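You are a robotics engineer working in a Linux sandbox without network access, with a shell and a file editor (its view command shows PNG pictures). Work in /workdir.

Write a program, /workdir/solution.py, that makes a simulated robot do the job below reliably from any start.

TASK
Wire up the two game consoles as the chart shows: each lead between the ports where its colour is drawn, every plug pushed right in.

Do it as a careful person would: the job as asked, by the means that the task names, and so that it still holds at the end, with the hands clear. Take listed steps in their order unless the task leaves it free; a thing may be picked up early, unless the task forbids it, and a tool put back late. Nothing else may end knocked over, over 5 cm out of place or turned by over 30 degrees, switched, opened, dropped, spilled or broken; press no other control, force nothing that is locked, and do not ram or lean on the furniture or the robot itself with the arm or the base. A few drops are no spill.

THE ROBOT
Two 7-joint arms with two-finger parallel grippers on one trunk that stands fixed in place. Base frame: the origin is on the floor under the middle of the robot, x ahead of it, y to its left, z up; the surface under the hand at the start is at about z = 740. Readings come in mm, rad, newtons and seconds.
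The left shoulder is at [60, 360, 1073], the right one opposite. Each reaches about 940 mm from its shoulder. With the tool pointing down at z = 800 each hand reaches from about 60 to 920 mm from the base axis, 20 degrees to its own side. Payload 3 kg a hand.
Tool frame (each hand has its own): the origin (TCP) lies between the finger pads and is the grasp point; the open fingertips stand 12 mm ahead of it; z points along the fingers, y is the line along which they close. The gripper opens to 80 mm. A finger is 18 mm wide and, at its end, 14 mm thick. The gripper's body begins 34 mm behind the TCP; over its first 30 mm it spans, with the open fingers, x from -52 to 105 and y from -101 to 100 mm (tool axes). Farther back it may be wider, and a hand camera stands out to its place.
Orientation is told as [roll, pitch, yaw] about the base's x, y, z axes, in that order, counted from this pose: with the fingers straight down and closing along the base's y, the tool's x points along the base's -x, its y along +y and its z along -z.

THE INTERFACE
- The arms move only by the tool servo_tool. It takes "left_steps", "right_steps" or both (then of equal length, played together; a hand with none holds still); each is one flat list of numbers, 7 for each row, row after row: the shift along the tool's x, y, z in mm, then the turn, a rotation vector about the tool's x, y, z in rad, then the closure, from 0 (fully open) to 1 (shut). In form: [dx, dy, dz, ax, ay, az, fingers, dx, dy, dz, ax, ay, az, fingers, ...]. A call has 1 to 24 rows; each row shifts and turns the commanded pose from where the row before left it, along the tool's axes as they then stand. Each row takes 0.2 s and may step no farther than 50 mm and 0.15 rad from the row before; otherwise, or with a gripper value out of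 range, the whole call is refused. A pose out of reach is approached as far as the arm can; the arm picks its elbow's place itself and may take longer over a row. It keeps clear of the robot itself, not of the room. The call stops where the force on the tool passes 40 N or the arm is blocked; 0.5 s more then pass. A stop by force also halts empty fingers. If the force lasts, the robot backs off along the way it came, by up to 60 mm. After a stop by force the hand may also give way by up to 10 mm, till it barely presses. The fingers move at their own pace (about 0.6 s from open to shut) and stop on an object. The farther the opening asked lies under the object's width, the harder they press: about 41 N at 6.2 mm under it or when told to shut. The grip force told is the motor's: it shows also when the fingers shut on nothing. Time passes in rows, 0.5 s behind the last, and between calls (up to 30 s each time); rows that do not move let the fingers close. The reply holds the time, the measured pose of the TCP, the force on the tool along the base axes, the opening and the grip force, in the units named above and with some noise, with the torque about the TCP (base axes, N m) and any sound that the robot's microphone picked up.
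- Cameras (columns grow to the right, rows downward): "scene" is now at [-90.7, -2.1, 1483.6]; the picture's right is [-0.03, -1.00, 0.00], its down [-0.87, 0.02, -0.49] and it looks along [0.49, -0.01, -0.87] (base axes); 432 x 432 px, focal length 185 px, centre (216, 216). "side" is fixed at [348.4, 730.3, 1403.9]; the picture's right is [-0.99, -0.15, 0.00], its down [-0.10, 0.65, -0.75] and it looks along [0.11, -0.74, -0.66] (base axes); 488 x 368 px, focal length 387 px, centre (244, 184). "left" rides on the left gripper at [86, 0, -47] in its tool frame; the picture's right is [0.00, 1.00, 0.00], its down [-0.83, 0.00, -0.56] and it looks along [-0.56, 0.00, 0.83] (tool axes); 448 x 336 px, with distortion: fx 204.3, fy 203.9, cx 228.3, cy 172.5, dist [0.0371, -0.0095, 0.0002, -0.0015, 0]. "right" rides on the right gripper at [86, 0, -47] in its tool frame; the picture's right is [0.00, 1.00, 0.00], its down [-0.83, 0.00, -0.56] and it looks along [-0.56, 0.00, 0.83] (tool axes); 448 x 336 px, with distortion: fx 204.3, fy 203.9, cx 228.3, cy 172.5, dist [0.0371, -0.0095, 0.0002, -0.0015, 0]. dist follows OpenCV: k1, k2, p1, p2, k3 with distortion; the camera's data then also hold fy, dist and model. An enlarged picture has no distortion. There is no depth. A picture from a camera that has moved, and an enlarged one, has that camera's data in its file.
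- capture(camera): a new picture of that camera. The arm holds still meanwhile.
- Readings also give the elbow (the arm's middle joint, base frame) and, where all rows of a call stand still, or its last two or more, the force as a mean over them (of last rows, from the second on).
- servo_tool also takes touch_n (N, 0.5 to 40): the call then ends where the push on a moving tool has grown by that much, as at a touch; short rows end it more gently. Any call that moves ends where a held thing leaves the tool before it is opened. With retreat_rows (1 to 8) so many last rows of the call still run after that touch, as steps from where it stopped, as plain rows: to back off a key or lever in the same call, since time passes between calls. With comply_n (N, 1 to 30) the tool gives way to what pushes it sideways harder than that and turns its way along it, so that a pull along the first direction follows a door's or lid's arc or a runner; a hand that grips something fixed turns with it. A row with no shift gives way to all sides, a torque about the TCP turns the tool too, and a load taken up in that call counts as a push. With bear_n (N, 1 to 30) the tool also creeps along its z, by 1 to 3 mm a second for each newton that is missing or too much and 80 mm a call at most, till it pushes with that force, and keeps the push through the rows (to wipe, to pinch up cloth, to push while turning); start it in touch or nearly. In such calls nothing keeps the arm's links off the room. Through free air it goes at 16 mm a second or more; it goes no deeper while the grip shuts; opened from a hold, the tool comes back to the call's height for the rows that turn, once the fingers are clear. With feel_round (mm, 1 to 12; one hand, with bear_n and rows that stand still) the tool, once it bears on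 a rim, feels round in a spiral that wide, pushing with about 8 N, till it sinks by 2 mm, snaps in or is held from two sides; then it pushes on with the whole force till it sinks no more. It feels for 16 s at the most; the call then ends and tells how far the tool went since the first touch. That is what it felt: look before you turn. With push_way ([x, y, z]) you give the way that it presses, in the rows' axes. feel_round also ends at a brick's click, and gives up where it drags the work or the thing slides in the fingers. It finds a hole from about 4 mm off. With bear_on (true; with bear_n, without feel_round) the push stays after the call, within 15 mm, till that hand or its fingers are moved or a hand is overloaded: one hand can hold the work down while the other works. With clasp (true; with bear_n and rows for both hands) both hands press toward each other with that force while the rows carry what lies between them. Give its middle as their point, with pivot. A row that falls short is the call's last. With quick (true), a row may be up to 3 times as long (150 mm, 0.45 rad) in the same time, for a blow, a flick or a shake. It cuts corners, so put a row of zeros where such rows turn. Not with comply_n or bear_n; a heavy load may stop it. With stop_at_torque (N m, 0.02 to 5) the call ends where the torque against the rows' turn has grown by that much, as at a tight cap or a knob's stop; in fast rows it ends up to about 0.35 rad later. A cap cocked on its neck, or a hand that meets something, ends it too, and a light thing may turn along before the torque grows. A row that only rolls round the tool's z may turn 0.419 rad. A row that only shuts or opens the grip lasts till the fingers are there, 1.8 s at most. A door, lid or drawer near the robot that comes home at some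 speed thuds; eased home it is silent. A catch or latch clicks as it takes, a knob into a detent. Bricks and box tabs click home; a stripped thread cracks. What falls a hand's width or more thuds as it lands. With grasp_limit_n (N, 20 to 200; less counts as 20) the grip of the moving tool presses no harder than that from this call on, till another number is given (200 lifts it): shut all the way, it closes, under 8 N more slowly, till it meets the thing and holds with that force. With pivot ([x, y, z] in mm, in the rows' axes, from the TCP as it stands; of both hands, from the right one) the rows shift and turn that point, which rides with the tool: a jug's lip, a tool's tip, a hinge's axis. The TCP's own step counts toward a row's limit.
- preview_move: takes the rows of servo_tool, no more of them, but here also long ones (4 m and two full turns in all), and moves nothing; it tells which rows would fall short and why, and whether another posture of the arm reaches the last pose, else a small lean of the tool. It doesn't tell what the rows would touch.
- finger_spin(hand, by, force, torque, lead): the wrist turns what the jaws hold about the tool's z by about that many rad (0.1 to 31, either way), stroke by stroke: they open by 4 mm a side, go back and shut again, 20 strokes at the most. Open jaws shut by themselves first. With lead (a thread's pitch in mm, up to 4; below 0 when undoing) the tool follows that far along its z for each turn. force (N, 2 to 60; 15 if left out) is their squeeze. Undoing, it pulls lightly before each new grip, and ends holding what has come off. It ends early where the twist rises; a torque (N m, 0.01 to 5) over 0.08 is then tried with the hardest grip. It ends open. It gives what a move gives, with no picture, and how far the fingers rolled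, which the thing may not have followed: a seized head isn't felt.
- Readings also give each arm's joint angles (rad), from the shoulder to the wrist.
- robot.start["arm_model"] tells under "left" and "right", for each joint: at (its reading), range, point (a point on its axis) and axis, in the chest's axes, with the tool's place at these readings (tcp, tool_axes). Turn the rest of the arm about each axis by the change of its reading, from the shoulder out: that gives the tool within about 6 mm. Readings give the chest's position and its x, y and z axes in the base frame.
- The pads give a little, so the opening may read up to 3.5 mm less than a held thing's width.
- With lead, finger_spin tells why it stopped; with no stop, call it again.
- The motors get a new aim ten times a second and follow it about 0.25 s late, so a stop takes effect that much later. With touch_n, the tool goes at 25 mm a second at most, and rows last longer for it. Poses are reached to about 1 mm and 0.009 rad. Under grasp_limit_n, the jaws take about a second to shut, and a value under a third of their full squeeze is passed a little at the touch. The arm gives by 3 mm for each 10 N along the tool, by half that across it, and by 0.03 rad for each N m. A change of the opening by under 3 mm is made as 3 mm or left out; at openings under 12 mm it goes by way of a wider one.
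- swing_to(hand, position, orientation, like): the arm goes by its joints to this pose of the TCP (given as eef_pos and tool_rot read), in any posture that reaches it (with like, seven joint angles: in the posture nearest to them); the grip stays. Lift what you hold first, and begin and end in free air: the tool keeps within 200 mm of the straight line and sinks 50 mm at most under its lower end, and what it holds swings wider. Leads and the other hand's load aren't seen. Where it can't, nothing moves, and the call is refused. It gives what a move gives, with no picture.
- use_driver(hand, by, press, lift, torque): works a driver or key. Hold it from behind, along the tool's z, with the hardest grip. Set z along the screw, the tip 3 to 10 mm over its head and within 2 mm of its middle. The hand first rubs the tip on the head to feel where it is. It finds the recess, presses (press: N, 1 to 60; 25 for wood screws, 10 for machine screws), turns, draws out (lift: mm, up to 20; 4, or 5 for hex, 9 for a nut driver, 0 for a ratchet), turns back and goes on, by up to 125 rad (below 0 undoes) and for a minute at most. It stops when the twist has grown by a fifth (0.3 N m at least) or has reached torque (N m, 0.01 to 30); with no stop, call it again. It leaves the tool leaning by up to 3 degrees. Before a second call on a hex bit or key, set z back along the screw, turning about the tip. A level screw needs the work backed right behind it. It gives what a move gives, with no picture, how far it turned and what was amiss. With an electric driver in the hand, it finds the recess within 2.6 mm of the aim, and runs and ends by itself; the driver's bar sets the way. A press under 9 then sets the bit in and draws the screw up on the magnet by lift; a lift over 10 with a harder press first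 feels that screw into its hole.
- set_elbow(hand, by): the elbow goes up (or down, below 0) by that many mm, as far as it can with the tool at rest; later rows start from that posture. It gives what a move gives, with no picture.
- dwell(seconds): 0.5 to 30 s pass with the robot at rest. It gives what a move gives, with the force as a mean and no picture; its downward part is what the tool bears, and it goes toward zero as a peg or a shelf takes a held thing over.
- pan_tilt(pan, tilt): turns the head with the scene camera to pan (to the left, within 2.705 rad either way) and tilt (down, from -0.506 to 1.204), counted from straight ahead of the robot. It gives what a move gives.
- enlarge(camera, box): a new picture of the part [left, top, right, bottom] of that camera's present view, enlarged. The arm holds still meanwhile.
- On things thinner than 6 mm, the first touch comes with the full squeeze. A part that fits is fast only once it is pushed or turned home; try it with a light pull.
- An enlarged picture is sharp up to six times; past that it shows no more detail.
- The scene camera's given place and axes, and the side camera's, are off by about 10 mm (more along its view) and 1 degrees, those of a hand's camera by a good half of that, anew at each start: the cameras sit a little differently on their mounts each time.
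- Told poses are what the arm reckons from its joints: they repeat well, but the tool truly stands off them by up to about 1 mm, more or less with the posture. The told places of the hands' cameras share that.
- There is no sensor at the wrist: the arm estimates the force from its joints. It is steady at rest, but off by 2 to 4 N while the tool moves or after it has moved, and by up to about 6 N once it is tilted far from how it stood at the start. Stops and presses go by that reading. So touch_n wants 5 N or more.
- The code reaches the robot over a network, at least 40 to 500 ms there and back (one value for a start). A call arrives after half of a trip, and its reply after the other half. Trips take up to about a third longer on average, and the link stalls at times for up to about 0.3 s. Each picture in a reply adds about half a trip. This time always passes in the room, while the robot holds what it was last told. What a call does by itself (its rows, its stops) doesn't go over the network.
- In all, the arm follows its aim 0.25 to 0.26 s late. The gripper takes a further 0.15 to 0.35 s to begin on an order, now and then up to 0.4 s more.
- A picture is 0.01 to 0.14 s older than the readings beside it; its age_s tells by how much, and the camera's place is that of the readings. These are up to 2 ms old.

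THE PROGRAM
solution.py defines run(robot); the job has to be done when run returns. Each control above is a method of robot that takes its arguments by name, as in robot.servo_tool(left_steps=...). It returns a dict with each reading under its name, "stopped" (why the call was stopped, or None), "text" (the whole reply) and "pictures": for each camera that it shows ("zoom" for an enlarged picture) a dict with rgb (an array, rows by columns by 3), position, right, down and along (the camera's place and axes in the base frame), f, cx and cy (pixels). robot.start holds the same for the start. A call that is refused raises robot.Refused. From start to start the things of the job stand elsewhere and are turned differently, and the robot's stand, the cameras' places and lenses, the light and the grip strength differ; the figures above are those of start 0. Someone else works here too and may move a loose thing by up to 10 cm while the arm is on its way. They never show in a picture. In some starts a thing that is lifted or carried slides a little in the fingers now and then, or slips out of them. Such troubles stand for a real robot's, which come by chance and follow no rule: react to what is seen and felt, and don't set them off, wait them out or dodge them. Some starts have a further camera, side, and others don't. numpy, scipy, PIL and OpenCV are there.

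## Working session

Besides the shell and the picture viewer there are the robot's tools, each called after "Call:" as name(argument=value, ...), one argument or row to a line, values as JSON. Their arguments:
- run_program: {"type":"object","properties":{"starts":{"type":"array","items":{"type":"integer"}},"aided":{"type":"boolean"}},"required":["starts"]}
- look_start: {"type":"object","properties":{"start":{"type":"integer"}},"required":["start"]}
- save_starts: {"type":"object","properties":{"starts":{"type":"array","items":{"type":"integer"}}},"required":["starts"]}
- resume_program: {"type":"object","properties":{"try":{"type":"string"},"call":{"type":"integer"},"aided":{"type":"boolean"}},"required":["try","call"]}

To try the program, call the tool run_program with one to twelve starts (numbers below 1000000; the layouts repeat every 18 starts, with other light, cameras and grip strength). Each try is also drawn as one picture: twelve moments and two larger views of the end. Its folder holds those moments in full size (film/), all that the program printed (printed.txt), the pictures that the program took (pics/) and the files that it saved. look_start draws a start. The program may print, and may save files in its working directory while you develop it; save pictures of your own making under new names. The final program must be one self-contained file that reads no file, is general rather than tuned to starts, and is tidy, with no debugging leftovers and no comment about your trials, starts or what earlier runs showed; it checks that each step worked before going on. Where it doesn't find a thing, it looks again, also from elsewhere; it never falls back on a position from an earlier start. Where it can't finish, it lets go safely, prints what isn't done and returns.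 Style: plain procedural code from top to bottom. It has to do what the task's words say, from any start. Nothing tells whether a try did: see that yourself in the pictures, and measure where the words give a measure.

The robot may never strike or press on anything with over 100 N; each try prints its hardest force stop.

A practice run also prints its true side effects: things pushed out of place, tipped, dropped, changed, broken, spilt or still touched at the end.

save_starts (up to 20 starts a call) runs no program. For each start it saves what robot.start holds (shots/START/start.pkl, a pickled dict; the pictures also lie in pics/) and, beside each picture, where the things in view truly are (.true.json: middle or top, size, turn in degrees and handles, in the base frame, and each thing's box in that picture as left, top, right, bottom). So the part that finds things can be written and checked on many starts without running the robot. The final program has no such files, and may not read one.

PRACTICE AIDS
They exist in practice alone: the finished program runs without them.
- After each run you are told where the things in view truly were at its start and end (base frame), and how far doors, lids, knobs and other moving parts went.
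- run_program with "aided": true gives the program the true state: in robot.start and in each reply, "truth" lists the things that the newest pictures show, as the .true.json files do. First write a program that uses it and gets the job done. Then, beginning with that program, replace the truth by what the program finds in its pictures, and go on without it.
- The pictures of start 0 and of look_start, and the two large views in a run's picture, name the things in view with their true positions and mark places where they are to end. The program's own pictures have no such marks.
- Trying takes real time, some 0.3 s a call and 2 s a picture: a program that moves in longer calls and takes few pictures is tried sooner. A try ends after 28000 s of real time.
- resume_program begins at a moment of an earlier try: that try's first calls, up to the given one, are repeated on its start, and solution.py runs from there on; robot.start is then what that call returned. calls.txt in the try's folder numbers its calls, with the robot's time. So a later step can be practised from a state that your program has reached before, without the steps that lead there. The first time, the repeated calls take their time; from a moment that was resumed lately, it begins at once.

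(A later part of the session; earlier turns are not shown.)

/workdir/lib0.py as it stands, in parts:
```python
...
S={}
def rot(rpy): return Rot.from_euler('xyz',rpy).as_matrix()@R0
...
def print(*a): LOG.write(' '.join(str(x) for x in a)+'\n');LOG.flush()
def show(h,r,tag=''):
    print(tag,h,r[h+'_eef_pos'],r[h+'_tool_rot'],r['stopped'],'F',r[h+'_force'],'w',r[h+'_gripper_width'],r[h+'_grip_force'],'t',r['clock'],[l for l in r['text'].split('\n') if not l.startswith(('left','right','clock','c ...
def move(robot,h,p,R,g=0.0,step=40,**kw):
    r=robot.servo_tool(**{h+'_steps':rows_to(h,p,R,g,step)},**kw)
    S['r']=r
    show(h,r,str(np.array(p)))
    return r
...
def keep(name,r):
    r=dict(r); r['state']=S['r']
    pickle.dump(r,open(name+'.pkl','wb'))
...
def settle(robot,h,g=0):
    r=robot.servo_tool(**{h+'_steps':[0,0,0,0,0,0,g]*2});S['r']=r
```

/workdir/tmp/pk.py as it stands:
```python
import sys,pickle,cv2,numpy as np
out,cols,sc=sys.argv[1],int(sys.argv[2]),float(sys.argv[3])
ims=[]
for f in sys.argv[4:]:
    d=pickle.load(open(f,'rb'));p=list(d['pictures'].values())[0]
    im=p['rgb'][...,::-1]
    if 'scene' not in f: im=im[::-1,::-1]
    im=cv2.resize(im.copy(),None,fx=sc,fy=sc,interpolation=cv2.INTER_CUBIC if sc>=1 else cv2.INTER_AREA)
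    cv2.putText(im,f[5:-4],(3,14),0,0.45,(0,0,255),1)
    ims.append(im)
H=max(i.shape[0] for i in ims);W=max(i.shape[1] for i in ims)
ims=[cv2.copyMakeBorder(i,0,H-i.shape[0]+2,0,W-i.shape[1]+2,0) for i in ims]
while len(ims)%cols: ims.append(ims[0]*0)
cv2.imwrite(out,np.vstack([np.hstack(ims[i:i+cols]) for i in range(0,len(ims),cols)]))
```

```bash
cd /workdir; R=runs/007_start4; sed 's/\[.stops so.*//; s/None //' $R/log.txt | cut -c1-150
```

```text
[693.  190.2 781.3] left [693.6, 190.5, 780.9] [0.004, -0.1, 0.0] F [0.0, -0.2, 1.1] w 20.2 36.2 t 64.8 
 left [693.6, 190.2, 780.9] [0.004, -0.1, 0.0] F [-0.1, -0.1, 1.1] w 20.2 35.8 t 65.9 
raw left [694.6, 190.5, 780.7] [0.004, -0.1, 0.0] F [-0.6, -0.5, 0.7] w 20.2 35.5 t 67.0 
raw left [696.0, 190.5, 781.0] [0.004, -0.1, 0.0] F [-0.1, -0.3, 1.3] w 20.2 35.8 t 68.1 
raw left [697.0, 190.4, 780.8] [0.004, -0.1, 0.0] F [0.5, -0.5, 1.3] w 20.2 36.3 t 69.2 
raw left [697.7, 190.3, 781.8] [0.004, -0.101, 0.0] F [-0.2, -0.3, 3.4] w 20.2 36.1 t 70.3 
raw left [698.0, 190.4, 781.9] [0.004, -0.1, 0.0] F [-1.9, 0.0, 2.3] w 20.2 36.0 t 71.4 
raw left [699.3, 190.6, 781.7] [0.004, -0.101, 0.0] F [-3.5, -0.4, 4.0] w 20.2 36.2 t 72.5 
raw left [699.6, 190.6, 781.8] [0.003, -0.098, 0.0] F [-5.0, -0.2, 2.7] w 20.2 36.0 t 73.6 
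raw left [700.4, 190.4, 781.7] [0.005, -0.096, 0.0] F [-8.4, 0.2, 3.7] w 20.2 35.9 t 74.7 
raw left [701.2, 190.4, 781.8] [0.005, -0.098, 0.0] F [-10.7, 0.6, 5.5] w 20.2 36.1 t 75.8 
raw left [701.3, 190.4, 781.9] [0.005, -0.094, 0.0] F [-11.8, 0.5, 4.3] w 20.2 35.8 t 76.9 
raw left [702.4, 190.1, 781.6] [0.005, -0.095, 0.001] F [-13.2, 1.9, 6.0] w 20.2 35.7 t 78.0 
raw left [702.8, 190.0, 781.6] [0.005, -0.094, 0.0] F [-16.1, 1.2, 6.8] w 20.2 35.8 t 79.1 
raw left [705.6, 189.7, 781.8] [0.005, -0.098, 0.0] F [-10.3, 0.6, 4.9] w 20.2 36.1 t 80.2 
raw left [706.3, 189.9, 781.8] [0.005, -0.094, 0.0] F [-11.6, 1.1, 4.5] w 20.2 36.0 t 81.3 ['heard: snap', 'stops so far: 1, the hardest at 40 N']
raw left [707.1, 189.8, 781.8] [0.005, -0.094, 0.0] F [-12.1, 0.9, 4.3] w 20.2 35.7 t 82.4 
   truth ([710.0, 190.0, 774.0], -90.0, 90, [768.0, 780.0]) [('cream console', [811.0, 225.0, 790.0])]
raw left [707.1, 189.8, 781.8] [0.005, -0.096, 0.0] F [-8.7, 0.8, 3.4] w 20.2 36.1 t 83.7 
raw left [707.1, 189.7, 781.7] [0.003, -0.099, 0.002] F [-3.0, 0.3, 3.5] w 20.2 36.1 t 84.8 
raw left [707.0, 189.9, 781.7] [0.004, -0.097, -0.002] F [-0.2, -1.7, 2.6] w 20.2 35.6 t 85.9 
raw left [706.9, 190.0, 781.6] [0.002, -0.103, -0.007] F [6.7, -2.8, 0.4] w 20.2 35.9 t 87.0 
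raw left [706.7, 190.2, 781.6] [0.002, -0.105, -0.009] F [8.5, -2.7, -0.1] w 20.2 36.0 t 88.1 
raw left [706.1, 190.6, 781.6] [0.003, -0.107, -0.007] F [9.5, -0.8, -0.6] w 20.2 35.6 t 89.2 
raw left [704.8, 190.9, 781.5] [0.003, -0.106, -0.005] F [10.1, 0.0, -0.9] w 20.2 36.6 t 90.3 
raw left [703.3, 191.7, 781.6] [0.003, -0.106, -0.005] F [10.9, 0.0, -0.4] w 20.2 36.1 t 91.4 
raw left [702.0, 192.2, 781.3] [0.003, -0.106, -0.005] F [11.0, 0.3, -0.5] w 20.2 35.4 t 92.5 
raw left [700.2, 192.6, 781.7] [0.003, -0.106, -0.004] F [12.6, 1.4, 0.0] w 20.2 35.7 t 93.6 
raw left [698.6, 192.7, 781.7] [0.003, -0.105, -0.004] F [10.3, 1.6, 0.5] w 20.2 36.3 t 94.7 
raw left [696.7, 192.5, 781.6] [0.003, -0.105, -0.004] F [10.2, 1.3, 1.2] w 20.2 36.2 t 95.8 
raw left [694.9, 192.5, 781.5] [0.003, -0.105, -0.004] F [8.9, 2.1, 1.5] w 20.2 36.2 t 96.9 
raw left [693.5, 192.5, 781.7] [0.003, -0.105, -0.004] F [9.6, 1.8, 1.4] w 20.2 36.0 t 98.0 
   truth ([697.0, 192.0, 774.0], -90.0, 90, [768.0, 780.0]) [('cream console', [799.0, 224.0, 790.0])]
```

```bash
cd /workdir
cat lib0.py > solution.py; cat >> solution.py <<'E'
def run(robot):
    S['r']=robot.start
    T={t['name']:t for t in robot.start['truth']}
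    if 'small monitor' in T: F=T['small monitor']['centre'][0]-100; Y=T['small monitor']['centre'][1]+268
    else: F=T['cream console']['centre'][0]-85; Y=T['cream console']['centre'][1]-175
    move(robot,'left',[450,400,1060],rot([0,0,0]))
    move(robot,'right',[450,-400,1060],rot([0,0,0]))
    move(robot,'right',[min(F+200,830),Y-420,1080],rot([0,0.3,0]))
    keep('back_r',robot.enlarge(camera='right',box=[0,0,448,336]))
    move(robot,'right',[450,-400,1060],rot([0,0,0]))
    move(robot,'left',[min(F+130,800),Y+370,1060],rot([0,0.3,0]))
    keep('back_l',robot.enlarge(camera='left',box=[0,0,448,336]))
E
```

```text
(no output)
```

Call:
run_program(
  starts=[2,9,12],
  aided=true,
)

```text
start 2: the program ran to its end; ended at 13 s after 7 calls; force stops 0; side effects: none; picture: runs/008_start2/film.png
truly, at the start (base frame, mm): yellow lead middle [347.0, 132.0, 740.0]; yellow plug middle [438.0, 354.0, 746.0], turned -77.0 degrees; yellow plug middle [527.0, -26.0, 746.0], turned -77.0 degrees; green lead middle [403.0, 224.0, 743.0]; green plug middle [464.0, 301.0, 745.0], turned -69.0 degrees; green plug middle [500.0, 208.0, 745.0], turned -69.0 degrees; blue lead middle [467.0, 118.0, 743.0]; blue plug middle [557.0, 150.0, 746.0], turned -100.0 degrees; blue plug middle [542.0, 58.0, 746.0], turned -100.0 degrees; red lead middle [384.0, -239.0, 742.0]; red plug middle [566.0, -101.0, 746.0], turned -105.0 degrees; red plug middle [473.0, -449.0, 746.0], turned -105.0 degrees; white lead middle [454.0, -265.0, 743.0]; white plug middle [511.0, -181.0, 746.0], turned -67.0 degrees; white plug middle [554.0, -284.0, 746.0], turned -67.0 degrees; small monitor middle [725.0, -268.0, 841.0], turned -90.0 degrees
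truly, at the end (base frame, mm): yellow lead middle [347.0, 132.0, 740.0]; yellow plug middle [438.0, 354.0, 746.0], turned -77.0 degrees; yellow plug middle [527.0, -26.0, 746.0], turned -77.0 degrees; green lead middle [403.0, 224.0, 743.0]; green plug middle [464.0, 301.0, 745.0], turned -69.0 degrees; green plug middle [500.0, 208.0, 745.0], turned -69.0 degrees; blue lead middle [467.0, 118.0, 743.0]; blue plug middle [557.0, 150.0, 746.0], turned -100.0 degrees; blue plug middle [542.0, 58.0, 746.0], turned -100.0 degrees; red lead middle [384.0, -239.0, 742.0]; red plug middle [566.0, -101.0, 746.0], turned -105.0 degrees; red plug middle [473.0, -449.0, 746.0], turned -105.0 degrees; white lead middle [454.0, -265.0, 743.0]; white plug middle [511.0, -181.0, 746.0], turned -67.0 degrees; white plug middle [554.0, -284.0, 746.0], turned -67.0 degrees; grey console middle [710.0, 345.0, 790.0], turned -90.0 degrees

start 9: the program ran to its end; ended at 11 s after 7 calls; force stops 0; side effects: none; picture: runs/008_start9/film.png
truly, at the start (base frame, mm): yellow lead middle [289.0, 213.0, 742.0]; yellow plug middle [451.0, 391.0, 746.0], turned -94.0 degrees; yellow plug middle [407.0, 4.0, 746.0], turned -97.0 degrees; green lead middle [286.0, 262.0, 745.0]; green plug middle [369.0, 317.0, 745.0], turned -85.0 degrees; green plug middle [371.0, 217.0, 745.0], turned -86.0 degrees; blue lead middle [331.0, 118.0, 743.0]; blue plug middle [410.0, 172.0, 746.0], turned -85.0 degrees; blue plug middle [419.0, 79.0, 746.0], turned -85.0 degrees; red lead middle [281.0, -247.0, 742.0]; red plug middle [396.0, -50.0, 746.0], turned -82.0 degrees; red plug middle [443.0, -407.0, 746.0], turned -82.0 degrees; white lead middle [374.0, -150.0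, 743.0]; white plug middle [475.0, -142.0, 746.0], turned -119.0 degrees; white plug middle [421.0, -240.0, 746.0], turned -119.0 degrees; small monitor middle [597.0, -268.0, 841.0], turned -91.0 degrees
truly, at the end (base frame, mm): yellow lead middle [289.0, 213.0, 742.0]; yellow plug middle [451.0, 391.0, 746.0], turned -94.0 degrees; yellow plug middle [407.0, 4.0, 746.0], turned -97.0 degrees; green lead middle [286.0, 262.0, 745.0]; green plug middle [369.0, 317.0, 745.0], turned -85.0 degrees; green plug middle [371.0, 217.0, 745.0], turned -86.0 degrees; blue lead middle [331.0, 118.0, 743.0]; blue plug middle [410.0, 172.0, 746.0], turned -85.0 degrees; blue plug middle [419.0, 79.0, 746.0], turned -85.0 degrees; red lead middle [281.0, -247.0, 742.0]; red plug middle [396.0, -50.0, 746.0], turned -82.0 degrees; red plug middle [443.0, -407.0, 746.0], turned -82.0 degrees; white lead middle [374.0, -150.0, 743.0]; white plug middle [475.0, -142.0, 746.0], turned -119.0 degrees; white plug middle [421.0, -240.0, 746.0], turned -119.0 degrees; speaker middle [581.0, -442.0, 826.0], turned -98.0 degrees

start 12: the program ran to its end; ended at 14 s after 7 calls; force stops 0; side effects: none; picture: runs/008_start12/film.png
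truly, at the start (base frame, mm): yellow lead middle [398.0, 203.0, 742.0]; yellow plug middle [536.0, 400.0, 746.0], turned -90.0 degrees; yellow plug middle [539.0, 10.0, 746.0], turned -90.0 degrees; green lead middle [479.0, 282.0, 743.0]; green plug middle [562.0, 334.0, 745.0], turned -88.0 degrees; green plug middle [565.0, 234.0, 745.0], turned -88.0 degrees; blue lead middle [395.0, 9.0, 744.0]; blue plug middle [483.0, 49.0, 746.0], turned -94.0 degrees; blue plug middle [474.0, -44.0, 746.0], turned -94.0 degrees; red lead middle [410.0, -264.0, 742.0]; red plug middle [550.0, -84.0, 746.0], turned -90.0 degrees; red plug middle [550.0, -444.0, 746.0], turned -90.0 degrees; white lead middle [443.0, -216.0, 743.0]; white plug middle [500.0, -131.0, 746.0], turned -67.0 degrees; white plug middle [543.0, -234.0, 746.0], turned -67.0 degrees; small monitor middle [725.0, -268.0, 841.0], turned -90.0 degrees
truly, at the end (base frame, mm): yellow lead middle [398.0, 203.0, 742.0]; yellow plug middle [536.0, 400.0, 746.0], turned -90.0 degrees; yellow plug middle [539.0, 10.0, 746.0], turned -90.0 degrees; green lead middle [479.0, 282.0, 743.0]; green plug middle [562.0, 334.0, 745.0], turned -88.0 degrees; green plug middle [565.0, 234.0, 745.0], turned -88.0 degrees; blue lead middle [395.0, 9.0, 744.0]; blue plug middle [483.0, 49.0, 746.0], turned -94.0 degrees; blue plug middle [474.0, -44.0, 746.0], turned -94.0 degrees; red lead middle [410.0, -264.0, 742.0]; red plug middle [550.0, -84.0, 746.0], turned -90.0 degrees; red plug middle [550.0, -444.0, 746.0], turned -90.0 degrees; white lead middle [443.0, -216.0, 743.0]; white plug middle [500.0, -131.0, 746.0], turned -67.0 degrees; white plug middle [543.0, -234.0, 746.0], turned -67.0 degrees; grey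 console middle [688.0, 347.0, 790.0], turned -91.0 degrees
```

```bash
cd /workdir; python3 tmp/pk.py tmp/a.png 3 1.2 runs/008_start{2,9,12}/back_r.pkl runs/008_start{2,9,12}/back_l.pkl
```

```text
(no output)
```

View /workdir/tmp/a.png

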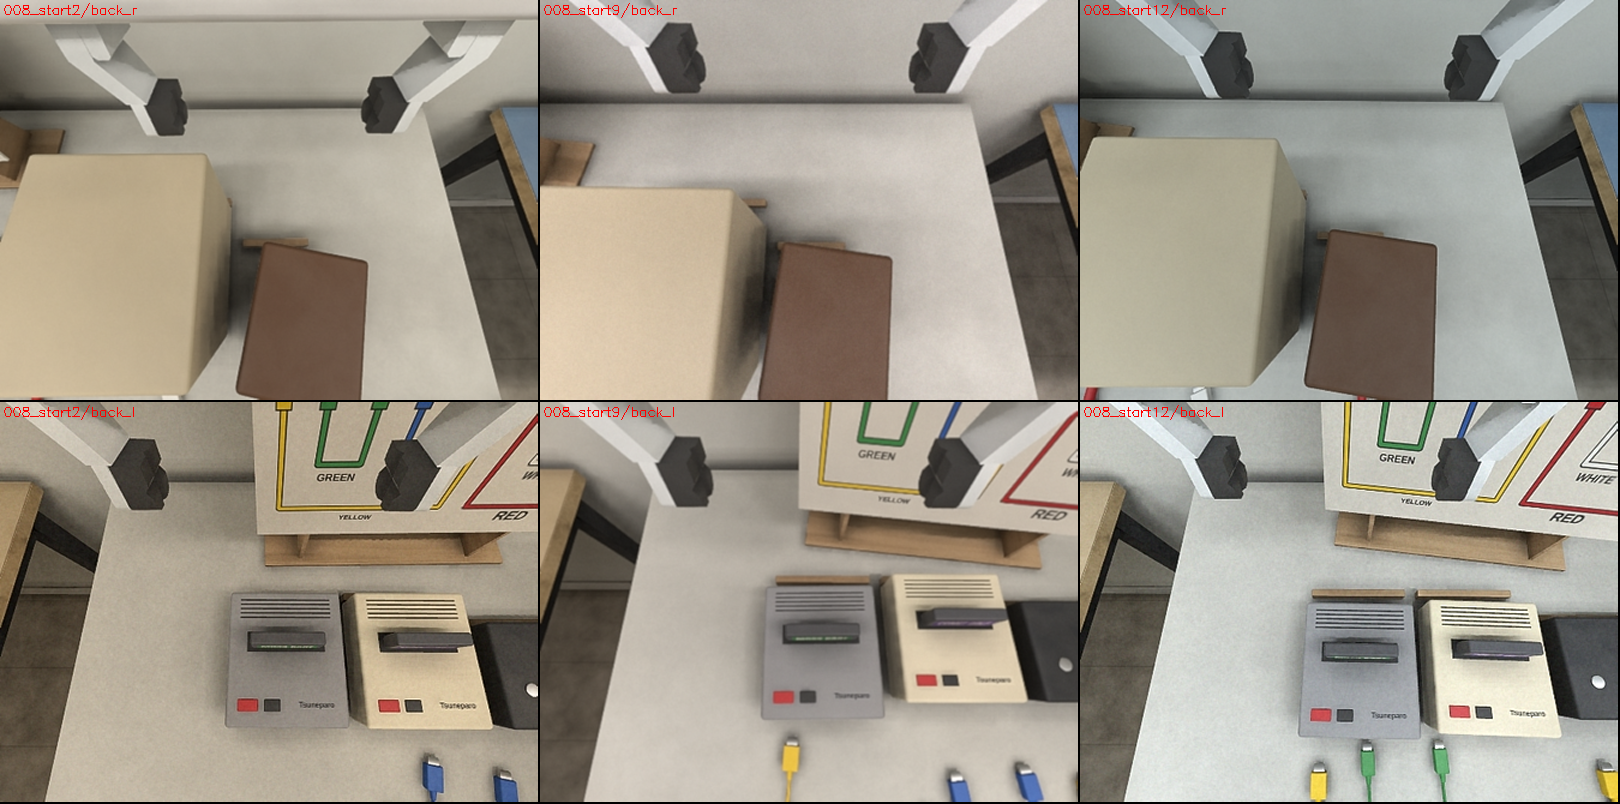

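```bash
cd /workdir
cat lib0.py > solution.py; cat >> solution.py <<'E'
def probe(robot,h,p,R,d,g,tag,n=60):
    move(robot,h,p,R,g);settle(robot,h,g)
    d=np.array(d,float)
    for i in range(n//12):
        r=robot.servo_tool(**{h+'_steps':(list(map(float,R.T@d*.5))+[0,0,0,g])*24},touch_n=6);S['r']=r
        if r['stopped']: break
    settle(robot,h,g);show(h,S['r'],'PROBE '+tag)
    move(robot,h,p,R,g)
def run(robot):
    S['r']=robot.start
    move(robot,'left',[450,400,1060],rot([0,0,0]))
    h='right'
    move(robot,h,[600,-300,1000],rot([0,0,0]))
    move(robot,h,[600,-300,800],rot([0,0,0]))
    for t in (0,0.3,0.5): probe(robot,h,[620,-300,762],rot([0,-t,0]),[0,0,-1],.7,f'table {t}')
    move(robot,h,[650,-300,800],rot([0,-.5,0]))
    for t in (0.62,0.7): probe(robot,h,[680,-300,780],rot([0,-t,0]),[0,0,-1],.7,f'cube {t}')
    move(robot,h,[660,-380,800],rot([0,-.5,0]))
    probe(robot,h,[690,-380,783],rot([0,-.5,0]),[1,0,0],.7,'speaker .5')
    move(robot,h,[640,-80,860],rot([0,-.3,0]))
    for t in (0.1,0.3,0.5): probe(robot,h,[680,-72,835],rot([0,-t,0]),[1,0,0],.7,f'end60 {t}')
    for t in (0.1,0.5): probe(robot,h,[680,-47,835],rot([0,-t,0]),[1,0,0],.7,f'end85 {t}')
    for o in (30,20,10): probe(robot,h,[675,-132+o,835],rot([0,-.3,0]),[1,0,0],.7,f'box{o}')
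    probe(robot,h,[740,-15,835],rot([0,-.3,0]),[0,-1,0],.7,'side')
    probe(robot,h,[760,15,832],rot([0,0,0]),[0,0,-1],.7,'switchtop')
    move(robot,h,[640,-80,900],rot([0,0,0]))
    r=robot.enlarge(camera='scene',box=[230,90,302,162]);print([t for t in r['truth'] if 'plug' not in t['name'] and 'lead' not in t['name']])
    move(robot,h,[640,-300,900],rot([0,0,0]))
    r=robot.enlarge(camera='scene',box=[190,120,226,156]);print([t for t in r['truth'] if 'plug' not in t['name'] and 'lead' not in t['name']])
E
```

```text
(no output)
```

Call:
run_program(
  starts=[4],
  aided=true,
)

```text
start 4: the program ran to its end; ended at 299 s after 120 calls; force stops 4, the hardest at 49 N; side effects: none; picture: runs/009_start4/film.png
truly, at the start (base frame, mm): yellow lead middle [482.0, 241.0, 742.0]; yellow plug middle [637.0, 424.0, 746.0], turned -95.0 degrees; yellow plug middle [605.0, 35.0, 746.0], turned -95.0 degrees; green lead middle [499.0, 324.0, 743.0]; green plug middle [597.0, 330.0, 745.0], turned -117.0 degrees; green plug middle [552.0, 241.0, 745.0], turned -117.0 degrees; blue lead middle [562.0, 129.0, 743.0]; blue plug middle [644.0, 180.0, 746.0], turned -88.0 degrees; blue plug middle [648.0, 87.0, 746.0], turned -88.0 degrees; red lead middle [455.0, -189.0, 741.0]; red plug middle [625.0, -37.0, 746.0], turned -100.0 degrees; red plug middle [561.0, -390.0, 746.0], turned -100.0 degrees; white lead middle [562.0, -137.0, 743.0]; white plug middle [656.0, -101.0, 746.0], turned -103.0 degrees; white plug middle [632.0, -209.0, 746.0], turned -103.0 degrees; small monitor middle [822.0, -220.0, 841.0], turned -90.0 degrees
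truly, at the end (base frame, mm): yellow lead middle [482.0, 241.0, 742.0]; yellow plug middle [637.0, 424.0, 746.0], turned -95.0 degrees; yellow plug middle [605.0, 35.0, 746.0], turned -95.0 degrees; green lead middle [499.0, 324.0, 743.0]; green plug middle [597.0, 330.0, 745.0], turned -117.0 degrees; green plug middle [552.0, 241.0, 745.0], turned -117.0 degrees; blue lead middle [562.0, 129.0, 743.0]; blue plug middle [644.0, 180.0, 746.0], turned -88.0 degrees; blue plug middle [648.0, 87.0, 746.0], turned -88.0 degrees; red lead middle [455.0, -189.0, 741.0]; red plug middle [625.0, -37.0, 746.0], turned -100.0 degrees; red plug middle [561.0, -390.0, 746.0], turned -100.0 degrees; white lead middle [562.0, -137.0, 743.0]; white plug middle [656.0, -101.0, 746.0], turned -103.0 degrees; white plug middle [632.0, -209.0, 746.0], turned -103.0 degrees; speaker middle [790.0, -380.0, 826.0], turned -90.0 degrees
```

```bash
cd /workdir; ls; ls runs; grep PROBE runs/009_start4/log.txt; tail -2 runs/009_start4/log.txt | cut -c1-1500
```

```text
kin.py
lib0.py
pics
runs
shots
solution.py
start0
tmp
vis.py
002_start0
003_start7
004_start2
004_start4
004_start9
005_start2
005_start4
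005_start9
006_start4
007_start4
008_start12
008_start2
008_start9
009_start4
PROBE table 0 right [620.2, -299.7, 752.3] [0.0, 0.004, 0.0] None F [1.5, -1.1, 1.4] w 24.3 0.1 t 16.1 []
PROBE table 0.3 right [620.8, -299.7, 754.8] [-0.003, -0.302, 0.0] None F [0.5, -2.1, -0.5] w 24.3 0.1 t 25.8 []
PROBE table 0.5 right [621.0, -299.9, 755.5] [0.007, -0.494, 0.0] None F [0.4, 0.8, -0.5] w 24.3 0.1 t 34.5 []
PROBE cube 0.62 right [679.9, -299.8, 755.6] [0.005, -0.618, -0.004] None F [0.6, -1.1, -1.0] w 24.0 0.1 t 54.0 []
PROBE cube 0.7 right [681.1, -300.8, 763.5] [0.002, -0.693, 0.0] None F [-0.1, -0.3, 0.1] w 24.0 0.0 t 67.3 []
PROBE speaker .5 right [701.4, -380.0, 784.1] [-0.003, -0.504, -0.002] None F [1.0, 0.4, -1.4] w 23.7 0.2 t 81.5 []
PROBE end60 0.1 right [703.4, -70.4, 837.2] [0.0, -0.11, 0.003] None F [-2.6, -1.5, 1.6] w 23.7 0.0 t 101.4 []
PROBE end60 0.3 right [717.1, -71.2, 838.5] [0.002, -0.301, -0.005] None F [-2.5, -0.5, -1.6] w 23.7 0.0 t 123.8 []
PROBE end60 0.5 right [725.0, -72.1, 836.8] [-0.005, -0.503, -0.002] None F [-0.9, 0.5, -0.3] w 23.7 0.1 t 152.5 []
PROBE end85 0.1 right [706.3, -46.6, 838.1] [-0.003, -0.112, -0.006] None F [-2.4, -0.8, -0.3] w 23.7 0.1 t 171.0 []
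PROBE end85 0.5 right [725.0, -46.2, 837.2] [-0.003, -0.505, 0.0] None F [-1.5, -0.2, -1.6] w 23.7 0.0 t 200.3 []
PROBE box30 right [716.2, -101.6, 839.2] [0.005, -0.297, 0.0] None F [-0.2, 0.1, 0.6] w 23.7 0.1 t 224.8 []
PROBE box20 right [710.3, -111.1, 838.7] [-0.003, -0.297, -0.005] None F [1.5, -1.1, -0.2] w 23.7 0.0 t 247.2 []
PROBE box10 right [685.8, -121.5, 836.0] [0.005, -0.299, 0.0] None F [-2.0, 0.8, -0.5] w 23.7 0.0 t 256.9 []
PROBE side right [721.8, -94.2, 835.3] [-0.004, -0.304, -0.032] None F [-4.9, 0.8, 1.0] w 23.7 0.0 t 287.5 ['stops so far: 1, the hardest at 40 N']
PROBE switchtop right [724.0, -70.7, 836.1] [-0.002, -0.286, -0.07] None F [-2.9, -1.0, 1.6] w 23.7 0.1 t 293.5 ['stops so far: 3, the hardest at 49 N']
[ 640 -300  900] right [640.4, -299.9, 900.4] [0.003, 0.005, 0.005] None F [0.8, 0.0, 0.8] w 79.7 0.0 t 298.4 ['stops so far: 4, the hardest at 49 N']
[{'name': 'speaker', 'centre': [790.0, -380.0, 826.0], 'size': [105.0, 130.0, 172.0], 'yaw': -90.0, 'tilt': 0, 'foot_top_z': [740.0, 912.0]}]
```

```bash
cd /workdir; cat lib0.py; echo ------; cat solution.py | sed -n '/^def run/,$p'; echo -----; cat vis.py; echo -----; cat kin.py
```

```text
import numpy as np, pickle, cv2
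from scipy.spatial.transform import Rotation as Rot
np.set_printoptions(precision=2,suppress=True,linewidth=200)
R0=np.diag([-1.,1,-1])
S={}
def rot(rpy): return Rot.from_euler('xyz',rpy).as_matrix()@R0
def pose(h): return np.array(S['r'][h+'_eef_pos'],float), rot(S['r'][h+'_tool_rot'])
def rows_to(h,p,R,g,step):
    p0,R_0=pose(h)
    p=np.array(p,float)
    rv=Rot.from_matrix(R_0.T@R).as_rotvec()
    n=int(max(1,np.ceil(np.linalg.norm(p-p0)/step),np.ceil(np.linalg.norm(rv)/0.12)))
    rows=[];Rc=R_0
    for i in range(n):
        rows+=list(Rc.T@(p-p0)/n)+list(rv/n)+[g]
        Rc=Rc@Rot.from_rotvec(rv/n).as_matrix()
    return [float(x) for x in rows]
LOG=open('log.txt','w')
def print(*a): LOG.write(' '.join(str(x) for x in a)+'\n');LOG.flush()
def show(h,r,tag=''):
    print(tag,h,r[h+'_eef_pos'],r[h+'_tool_rot'],r['stopped'],'F',r[h+'_force'],'w',r[h+'_gripper_width'],r[h+'_grip_force'],'t',r['clock'],[l for l in r['text'].split('\n') if not l.startswith(('left','right','clock','chest','head'))])
def move(robot,h,p,R,g=0.0,step=40,**kw):
    r=robot.servo_tool(**{h+'_steps':rows_to(h,p,R,g,step)},**kw)
    S['r']=r
    show(h,r,str(np.array(p)))
    return r
def raw(robot,h,rows,**kw):
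    r=robot.servo_tool(**{h+'_steps':[float(x) for x in np.ravel(rows)]},**kw)
    S['r']=r
    show(h,r,'raw')
    return r
def keep(name,r):
    r=dict(r); r['state']=S['r']
    pickle.dump(r,open(name+'.pkl','wb'))
def cam_of(h):
    p,R=pose(h)
    return p+R@np.array([86,0,-47.5]),R@np.array([0,1.,0]),R@np.array([-0.827,0,-0.562]),R@np.array([-0.562,0,0.827])
def zoom(robot,h,P,k,name):
    c,r,d,a=cam_of(h);q=np.array(P)-c
    u=228.3+204.3*(q@r)/(q@a);v=172.5+204*(q@d)/(q@a)
    w,hh=224/k,168/k
    u=np.clip(u,w,448-w);v=np.clip(v,hh,336-hh)
    r=robot.enlarge(camera=h,box=[float(u-w),float(v-hh),float(u+w),float(v+hh)])
    keep(name,r);return r
def settle(robot,h,g=0):
    r=robot.servo_tool(**{h+'_steps':[0,0,0,0,0,0,g]*2});S['r']=r
------
def run(robot):
    S['r']=robot.start
    move(robot,'left',[450,400,1060],rot([0,0,0]))
    h='right'
    move(robot,h,[600,-300,1000],rot([0,0,0]))
    move(robot,h,[600,-300,800],rot([0,0,0]))
    for t in (0,0.3,0.5): probe(robot,h,[620,-300,762],rot([0,-t,0]),[0,0,-1],.7,f'table {t}')
    move(robot,h,[650,-300,800],rot([0,-.5,0]))
    for t in (0.62,0.7): probe(robot,h,[680,-300,780],rot([0,-t,0]),[0,0,-1],.7,f'cube {t}')
    move(robot,h,[660,-380,800],rot([0,-.5,0]))
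    probe(robot,h,[690,-380,783],rot([0,-.5,0]),[1,0,0],.7,'speaker .5')
    move(robot,h,[640,-80,860],rot([0,-.3,0]))
    for t in (0.1,0.3,0.5): probe(robot,h,[680,-72,835],rot([0,-t,0]),[1,0,0],.7,f'end60 {t}')
    for t in (0.1,0.5): probe(robot,h,[680,-47,835],rot([0,-t,0]),[1,0,0],.7,f'end85 {t}')
    for o in (30,20,10): probe(robot,h,[675,-132+o,835],rot([0,-.3,0]),[1,0,0],.7,f'box{o}')
    probe(robot,h,[740,-15,835],rot([0,-.3,0]),[0,-1,0],.7,'side')
    probe(robot,h,[760,15,832],rot([0,0,0]),[0,0,-1],.7,'switchtop')
    move(robot,h,[640,-80,900],rot([0,0,0]))
    r=robot.enlarge(camera='scene',box=[230,90,302,162]);print([t for t in r['truth'] if 'plug' not in t['name'] and 'lead' not in t['name']])
    move(robot,h,[640,-300,900],rot([0,0,0]))
    r=robot.enlarge(camera='scene',box=[190,120,226,156]);print([t for t in r['truth'] if 'plug' not in t['name'] and 'lead' not in t['name']])
-----
import numpy as np, cv2
from scipy.optimize import least_squares
from scipy.spatial.transform import Rotation

DOWN = np.diag([-1.0, 1.0, -1.0])

def unit(v):
    v = np.asarray(v, float)
    return v / np.linalg.norm(v, axis=-1, keepdims=True)

def turn(rotvec):
    return Rotation.from_rotvec(rotvec).as_matrix()

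def project(view, points):
    q = (np.asarray(points, float) - view['t']) @ view['R']
    z = np.maximum(q[..., 2], 1.0)
    return np.stack([q[..., 0] / z * view['f'] + view['cx'], q[..., 1] / z * view['f'] + view['cy']], -1)

def sample(image, uv):
    uv = np.asarray(uv, np.float32)
    shape = uv.shape[:-1]
    flat = uv.reshape(-1, 2)
    pad = -len(flat) % 512
    flat = np.vstack([flat, np.zeros((pad, 2), np.float32)]).reshape(-1, 512, 2)
    out = cv2.remap(image, flat, None, cv2.INTER_LINEAR, borderMode=cv2.BORDER_REPLICATE)
    out = out.reshape((-1,) + image.shape[2:])
    return out[:len(out) - pad].reshape(shape + image.shape[2:])

def inside(view, uv, margin=1.0):
    h, w = view['rgb'].shape[:2]
    return (uv[..., 0] > margin) & (uv[..., 0] < w - 1 - margin) & (uv[..., 1] > margin) & (uv[..., 1] < h - 1 - margin)

def find_edges(image, uv, normal, reach, polarity=1):
    steps = np.arange(-reach - 1.5, reach + 1.6, 0.5)
    along = normal[:, ::-1] * [1, -1]
    profile = sum(sample(image, uv[:, None] + steps[None, :, None] * normal[:, None] + k * along[:, None]) for k in (-1, 0, 1)) / 3
    slope = profile[:, 4:] - profile[:, :-4]
    slope = np.linalg.norm(slope, axis=-1) if slope.ndim == 3 else slope * polarity
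    best = slope[:, 1:-1].argmax(1) + 1
    a, b, c = (slope[np.arange(len(uv)), best + k] for k in (-1, 0, 1))
    shift = steps[2:-2][best] + 0.5 * np.clip(0.5 * (a - c) / np.minimum(a - 2 * b + c, -1e-6), -1, 1)
    return uv + shift[:, None] * normal, b
-----
import numpy as np,pickle
from scipy.spatial.transform import Rotation as Rot
from scipy.optimize import least_squares
R0=np.diag([-1.,1,-1])
def rot(rpy): return Rot.from_euler('xyz',rpy).as_matrix()@R0
def fk(m,q):
    R=np.eye(3);t=np.zeros(3);pts=[];ax=[]
    for a,p,q0,qi in zip(m['axis'],m['point'],m['at'],q):
        a=np.array(a);p=np.array(p)
        pts.append(R@p+t);ax.append(R@a)
        Q=Rot.from_rotvec(a/np.linalg.norm(a)*(qi-q0)).as_matrix()
        t=t+R@(p-Q@p);R=R@Q
    c=np.array([0,0,1073.])
    return R@np.array(m['tcp'])+t+c,R@np.array(m['tool_axes']).T,np.array(pts)+c,np.array(ax)
def ik(m,p,R,q,q3=None):
    q=np.array(q,float)
    for i in range(60):
        pp,RR,pts,ax=fk(m,q)
        e=np.r_[(p-pp)/300,Rot.from_matrix(R@RR.T).as_rotvec()]
        J=np.vstack([np.cross(ax,pp-pts).T/300,ax.T])
        if q3 is not None:
            J=np.vstack([J,np.eye(7)[2]]);e=np.r_[e,q3-q[2]]
        if np.abs(e).max()<1e-4: return q
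        d=J.T@np.linalg.solve(J@J.T+1e-4*np.eye(len(e)),e)
        q+=d*min(1,0.3/np.abs(d).max())
    return None
if __name__=='__main__':
    np.set_printoptions(precision=2,suppress=True,linewidth=200)
    m=pickle.load(open('shots/0/start.pkl','rb'))['arm_model']['right']
    rg=np.array(m['range'])
    for t in (0.2,0.35,0.5):
      for x,y in ((360,-360),(400,-360),(430,-360),(460,-360),(400,-230),(460,-230),(380,-100)):
        s=''
        for q3 in (-0.8,-0.4,0,0.4,0.8):
            q=ik(m,np.array([x,y,756.]),rot([0,-t,0]),[0.2-q3,0.3,q3,2.5,0,0.2,0.2],q3)
            if q is None: s+='  none       ';continue
            mg=np.minimum(q-rg[:,0],rg[:,1]-q)
            s+=f'  {mg.min():5.2f}(j{mg.argmin()+1}) q5{q[4]:5.2f}'
        print(t,x,y,s)
```

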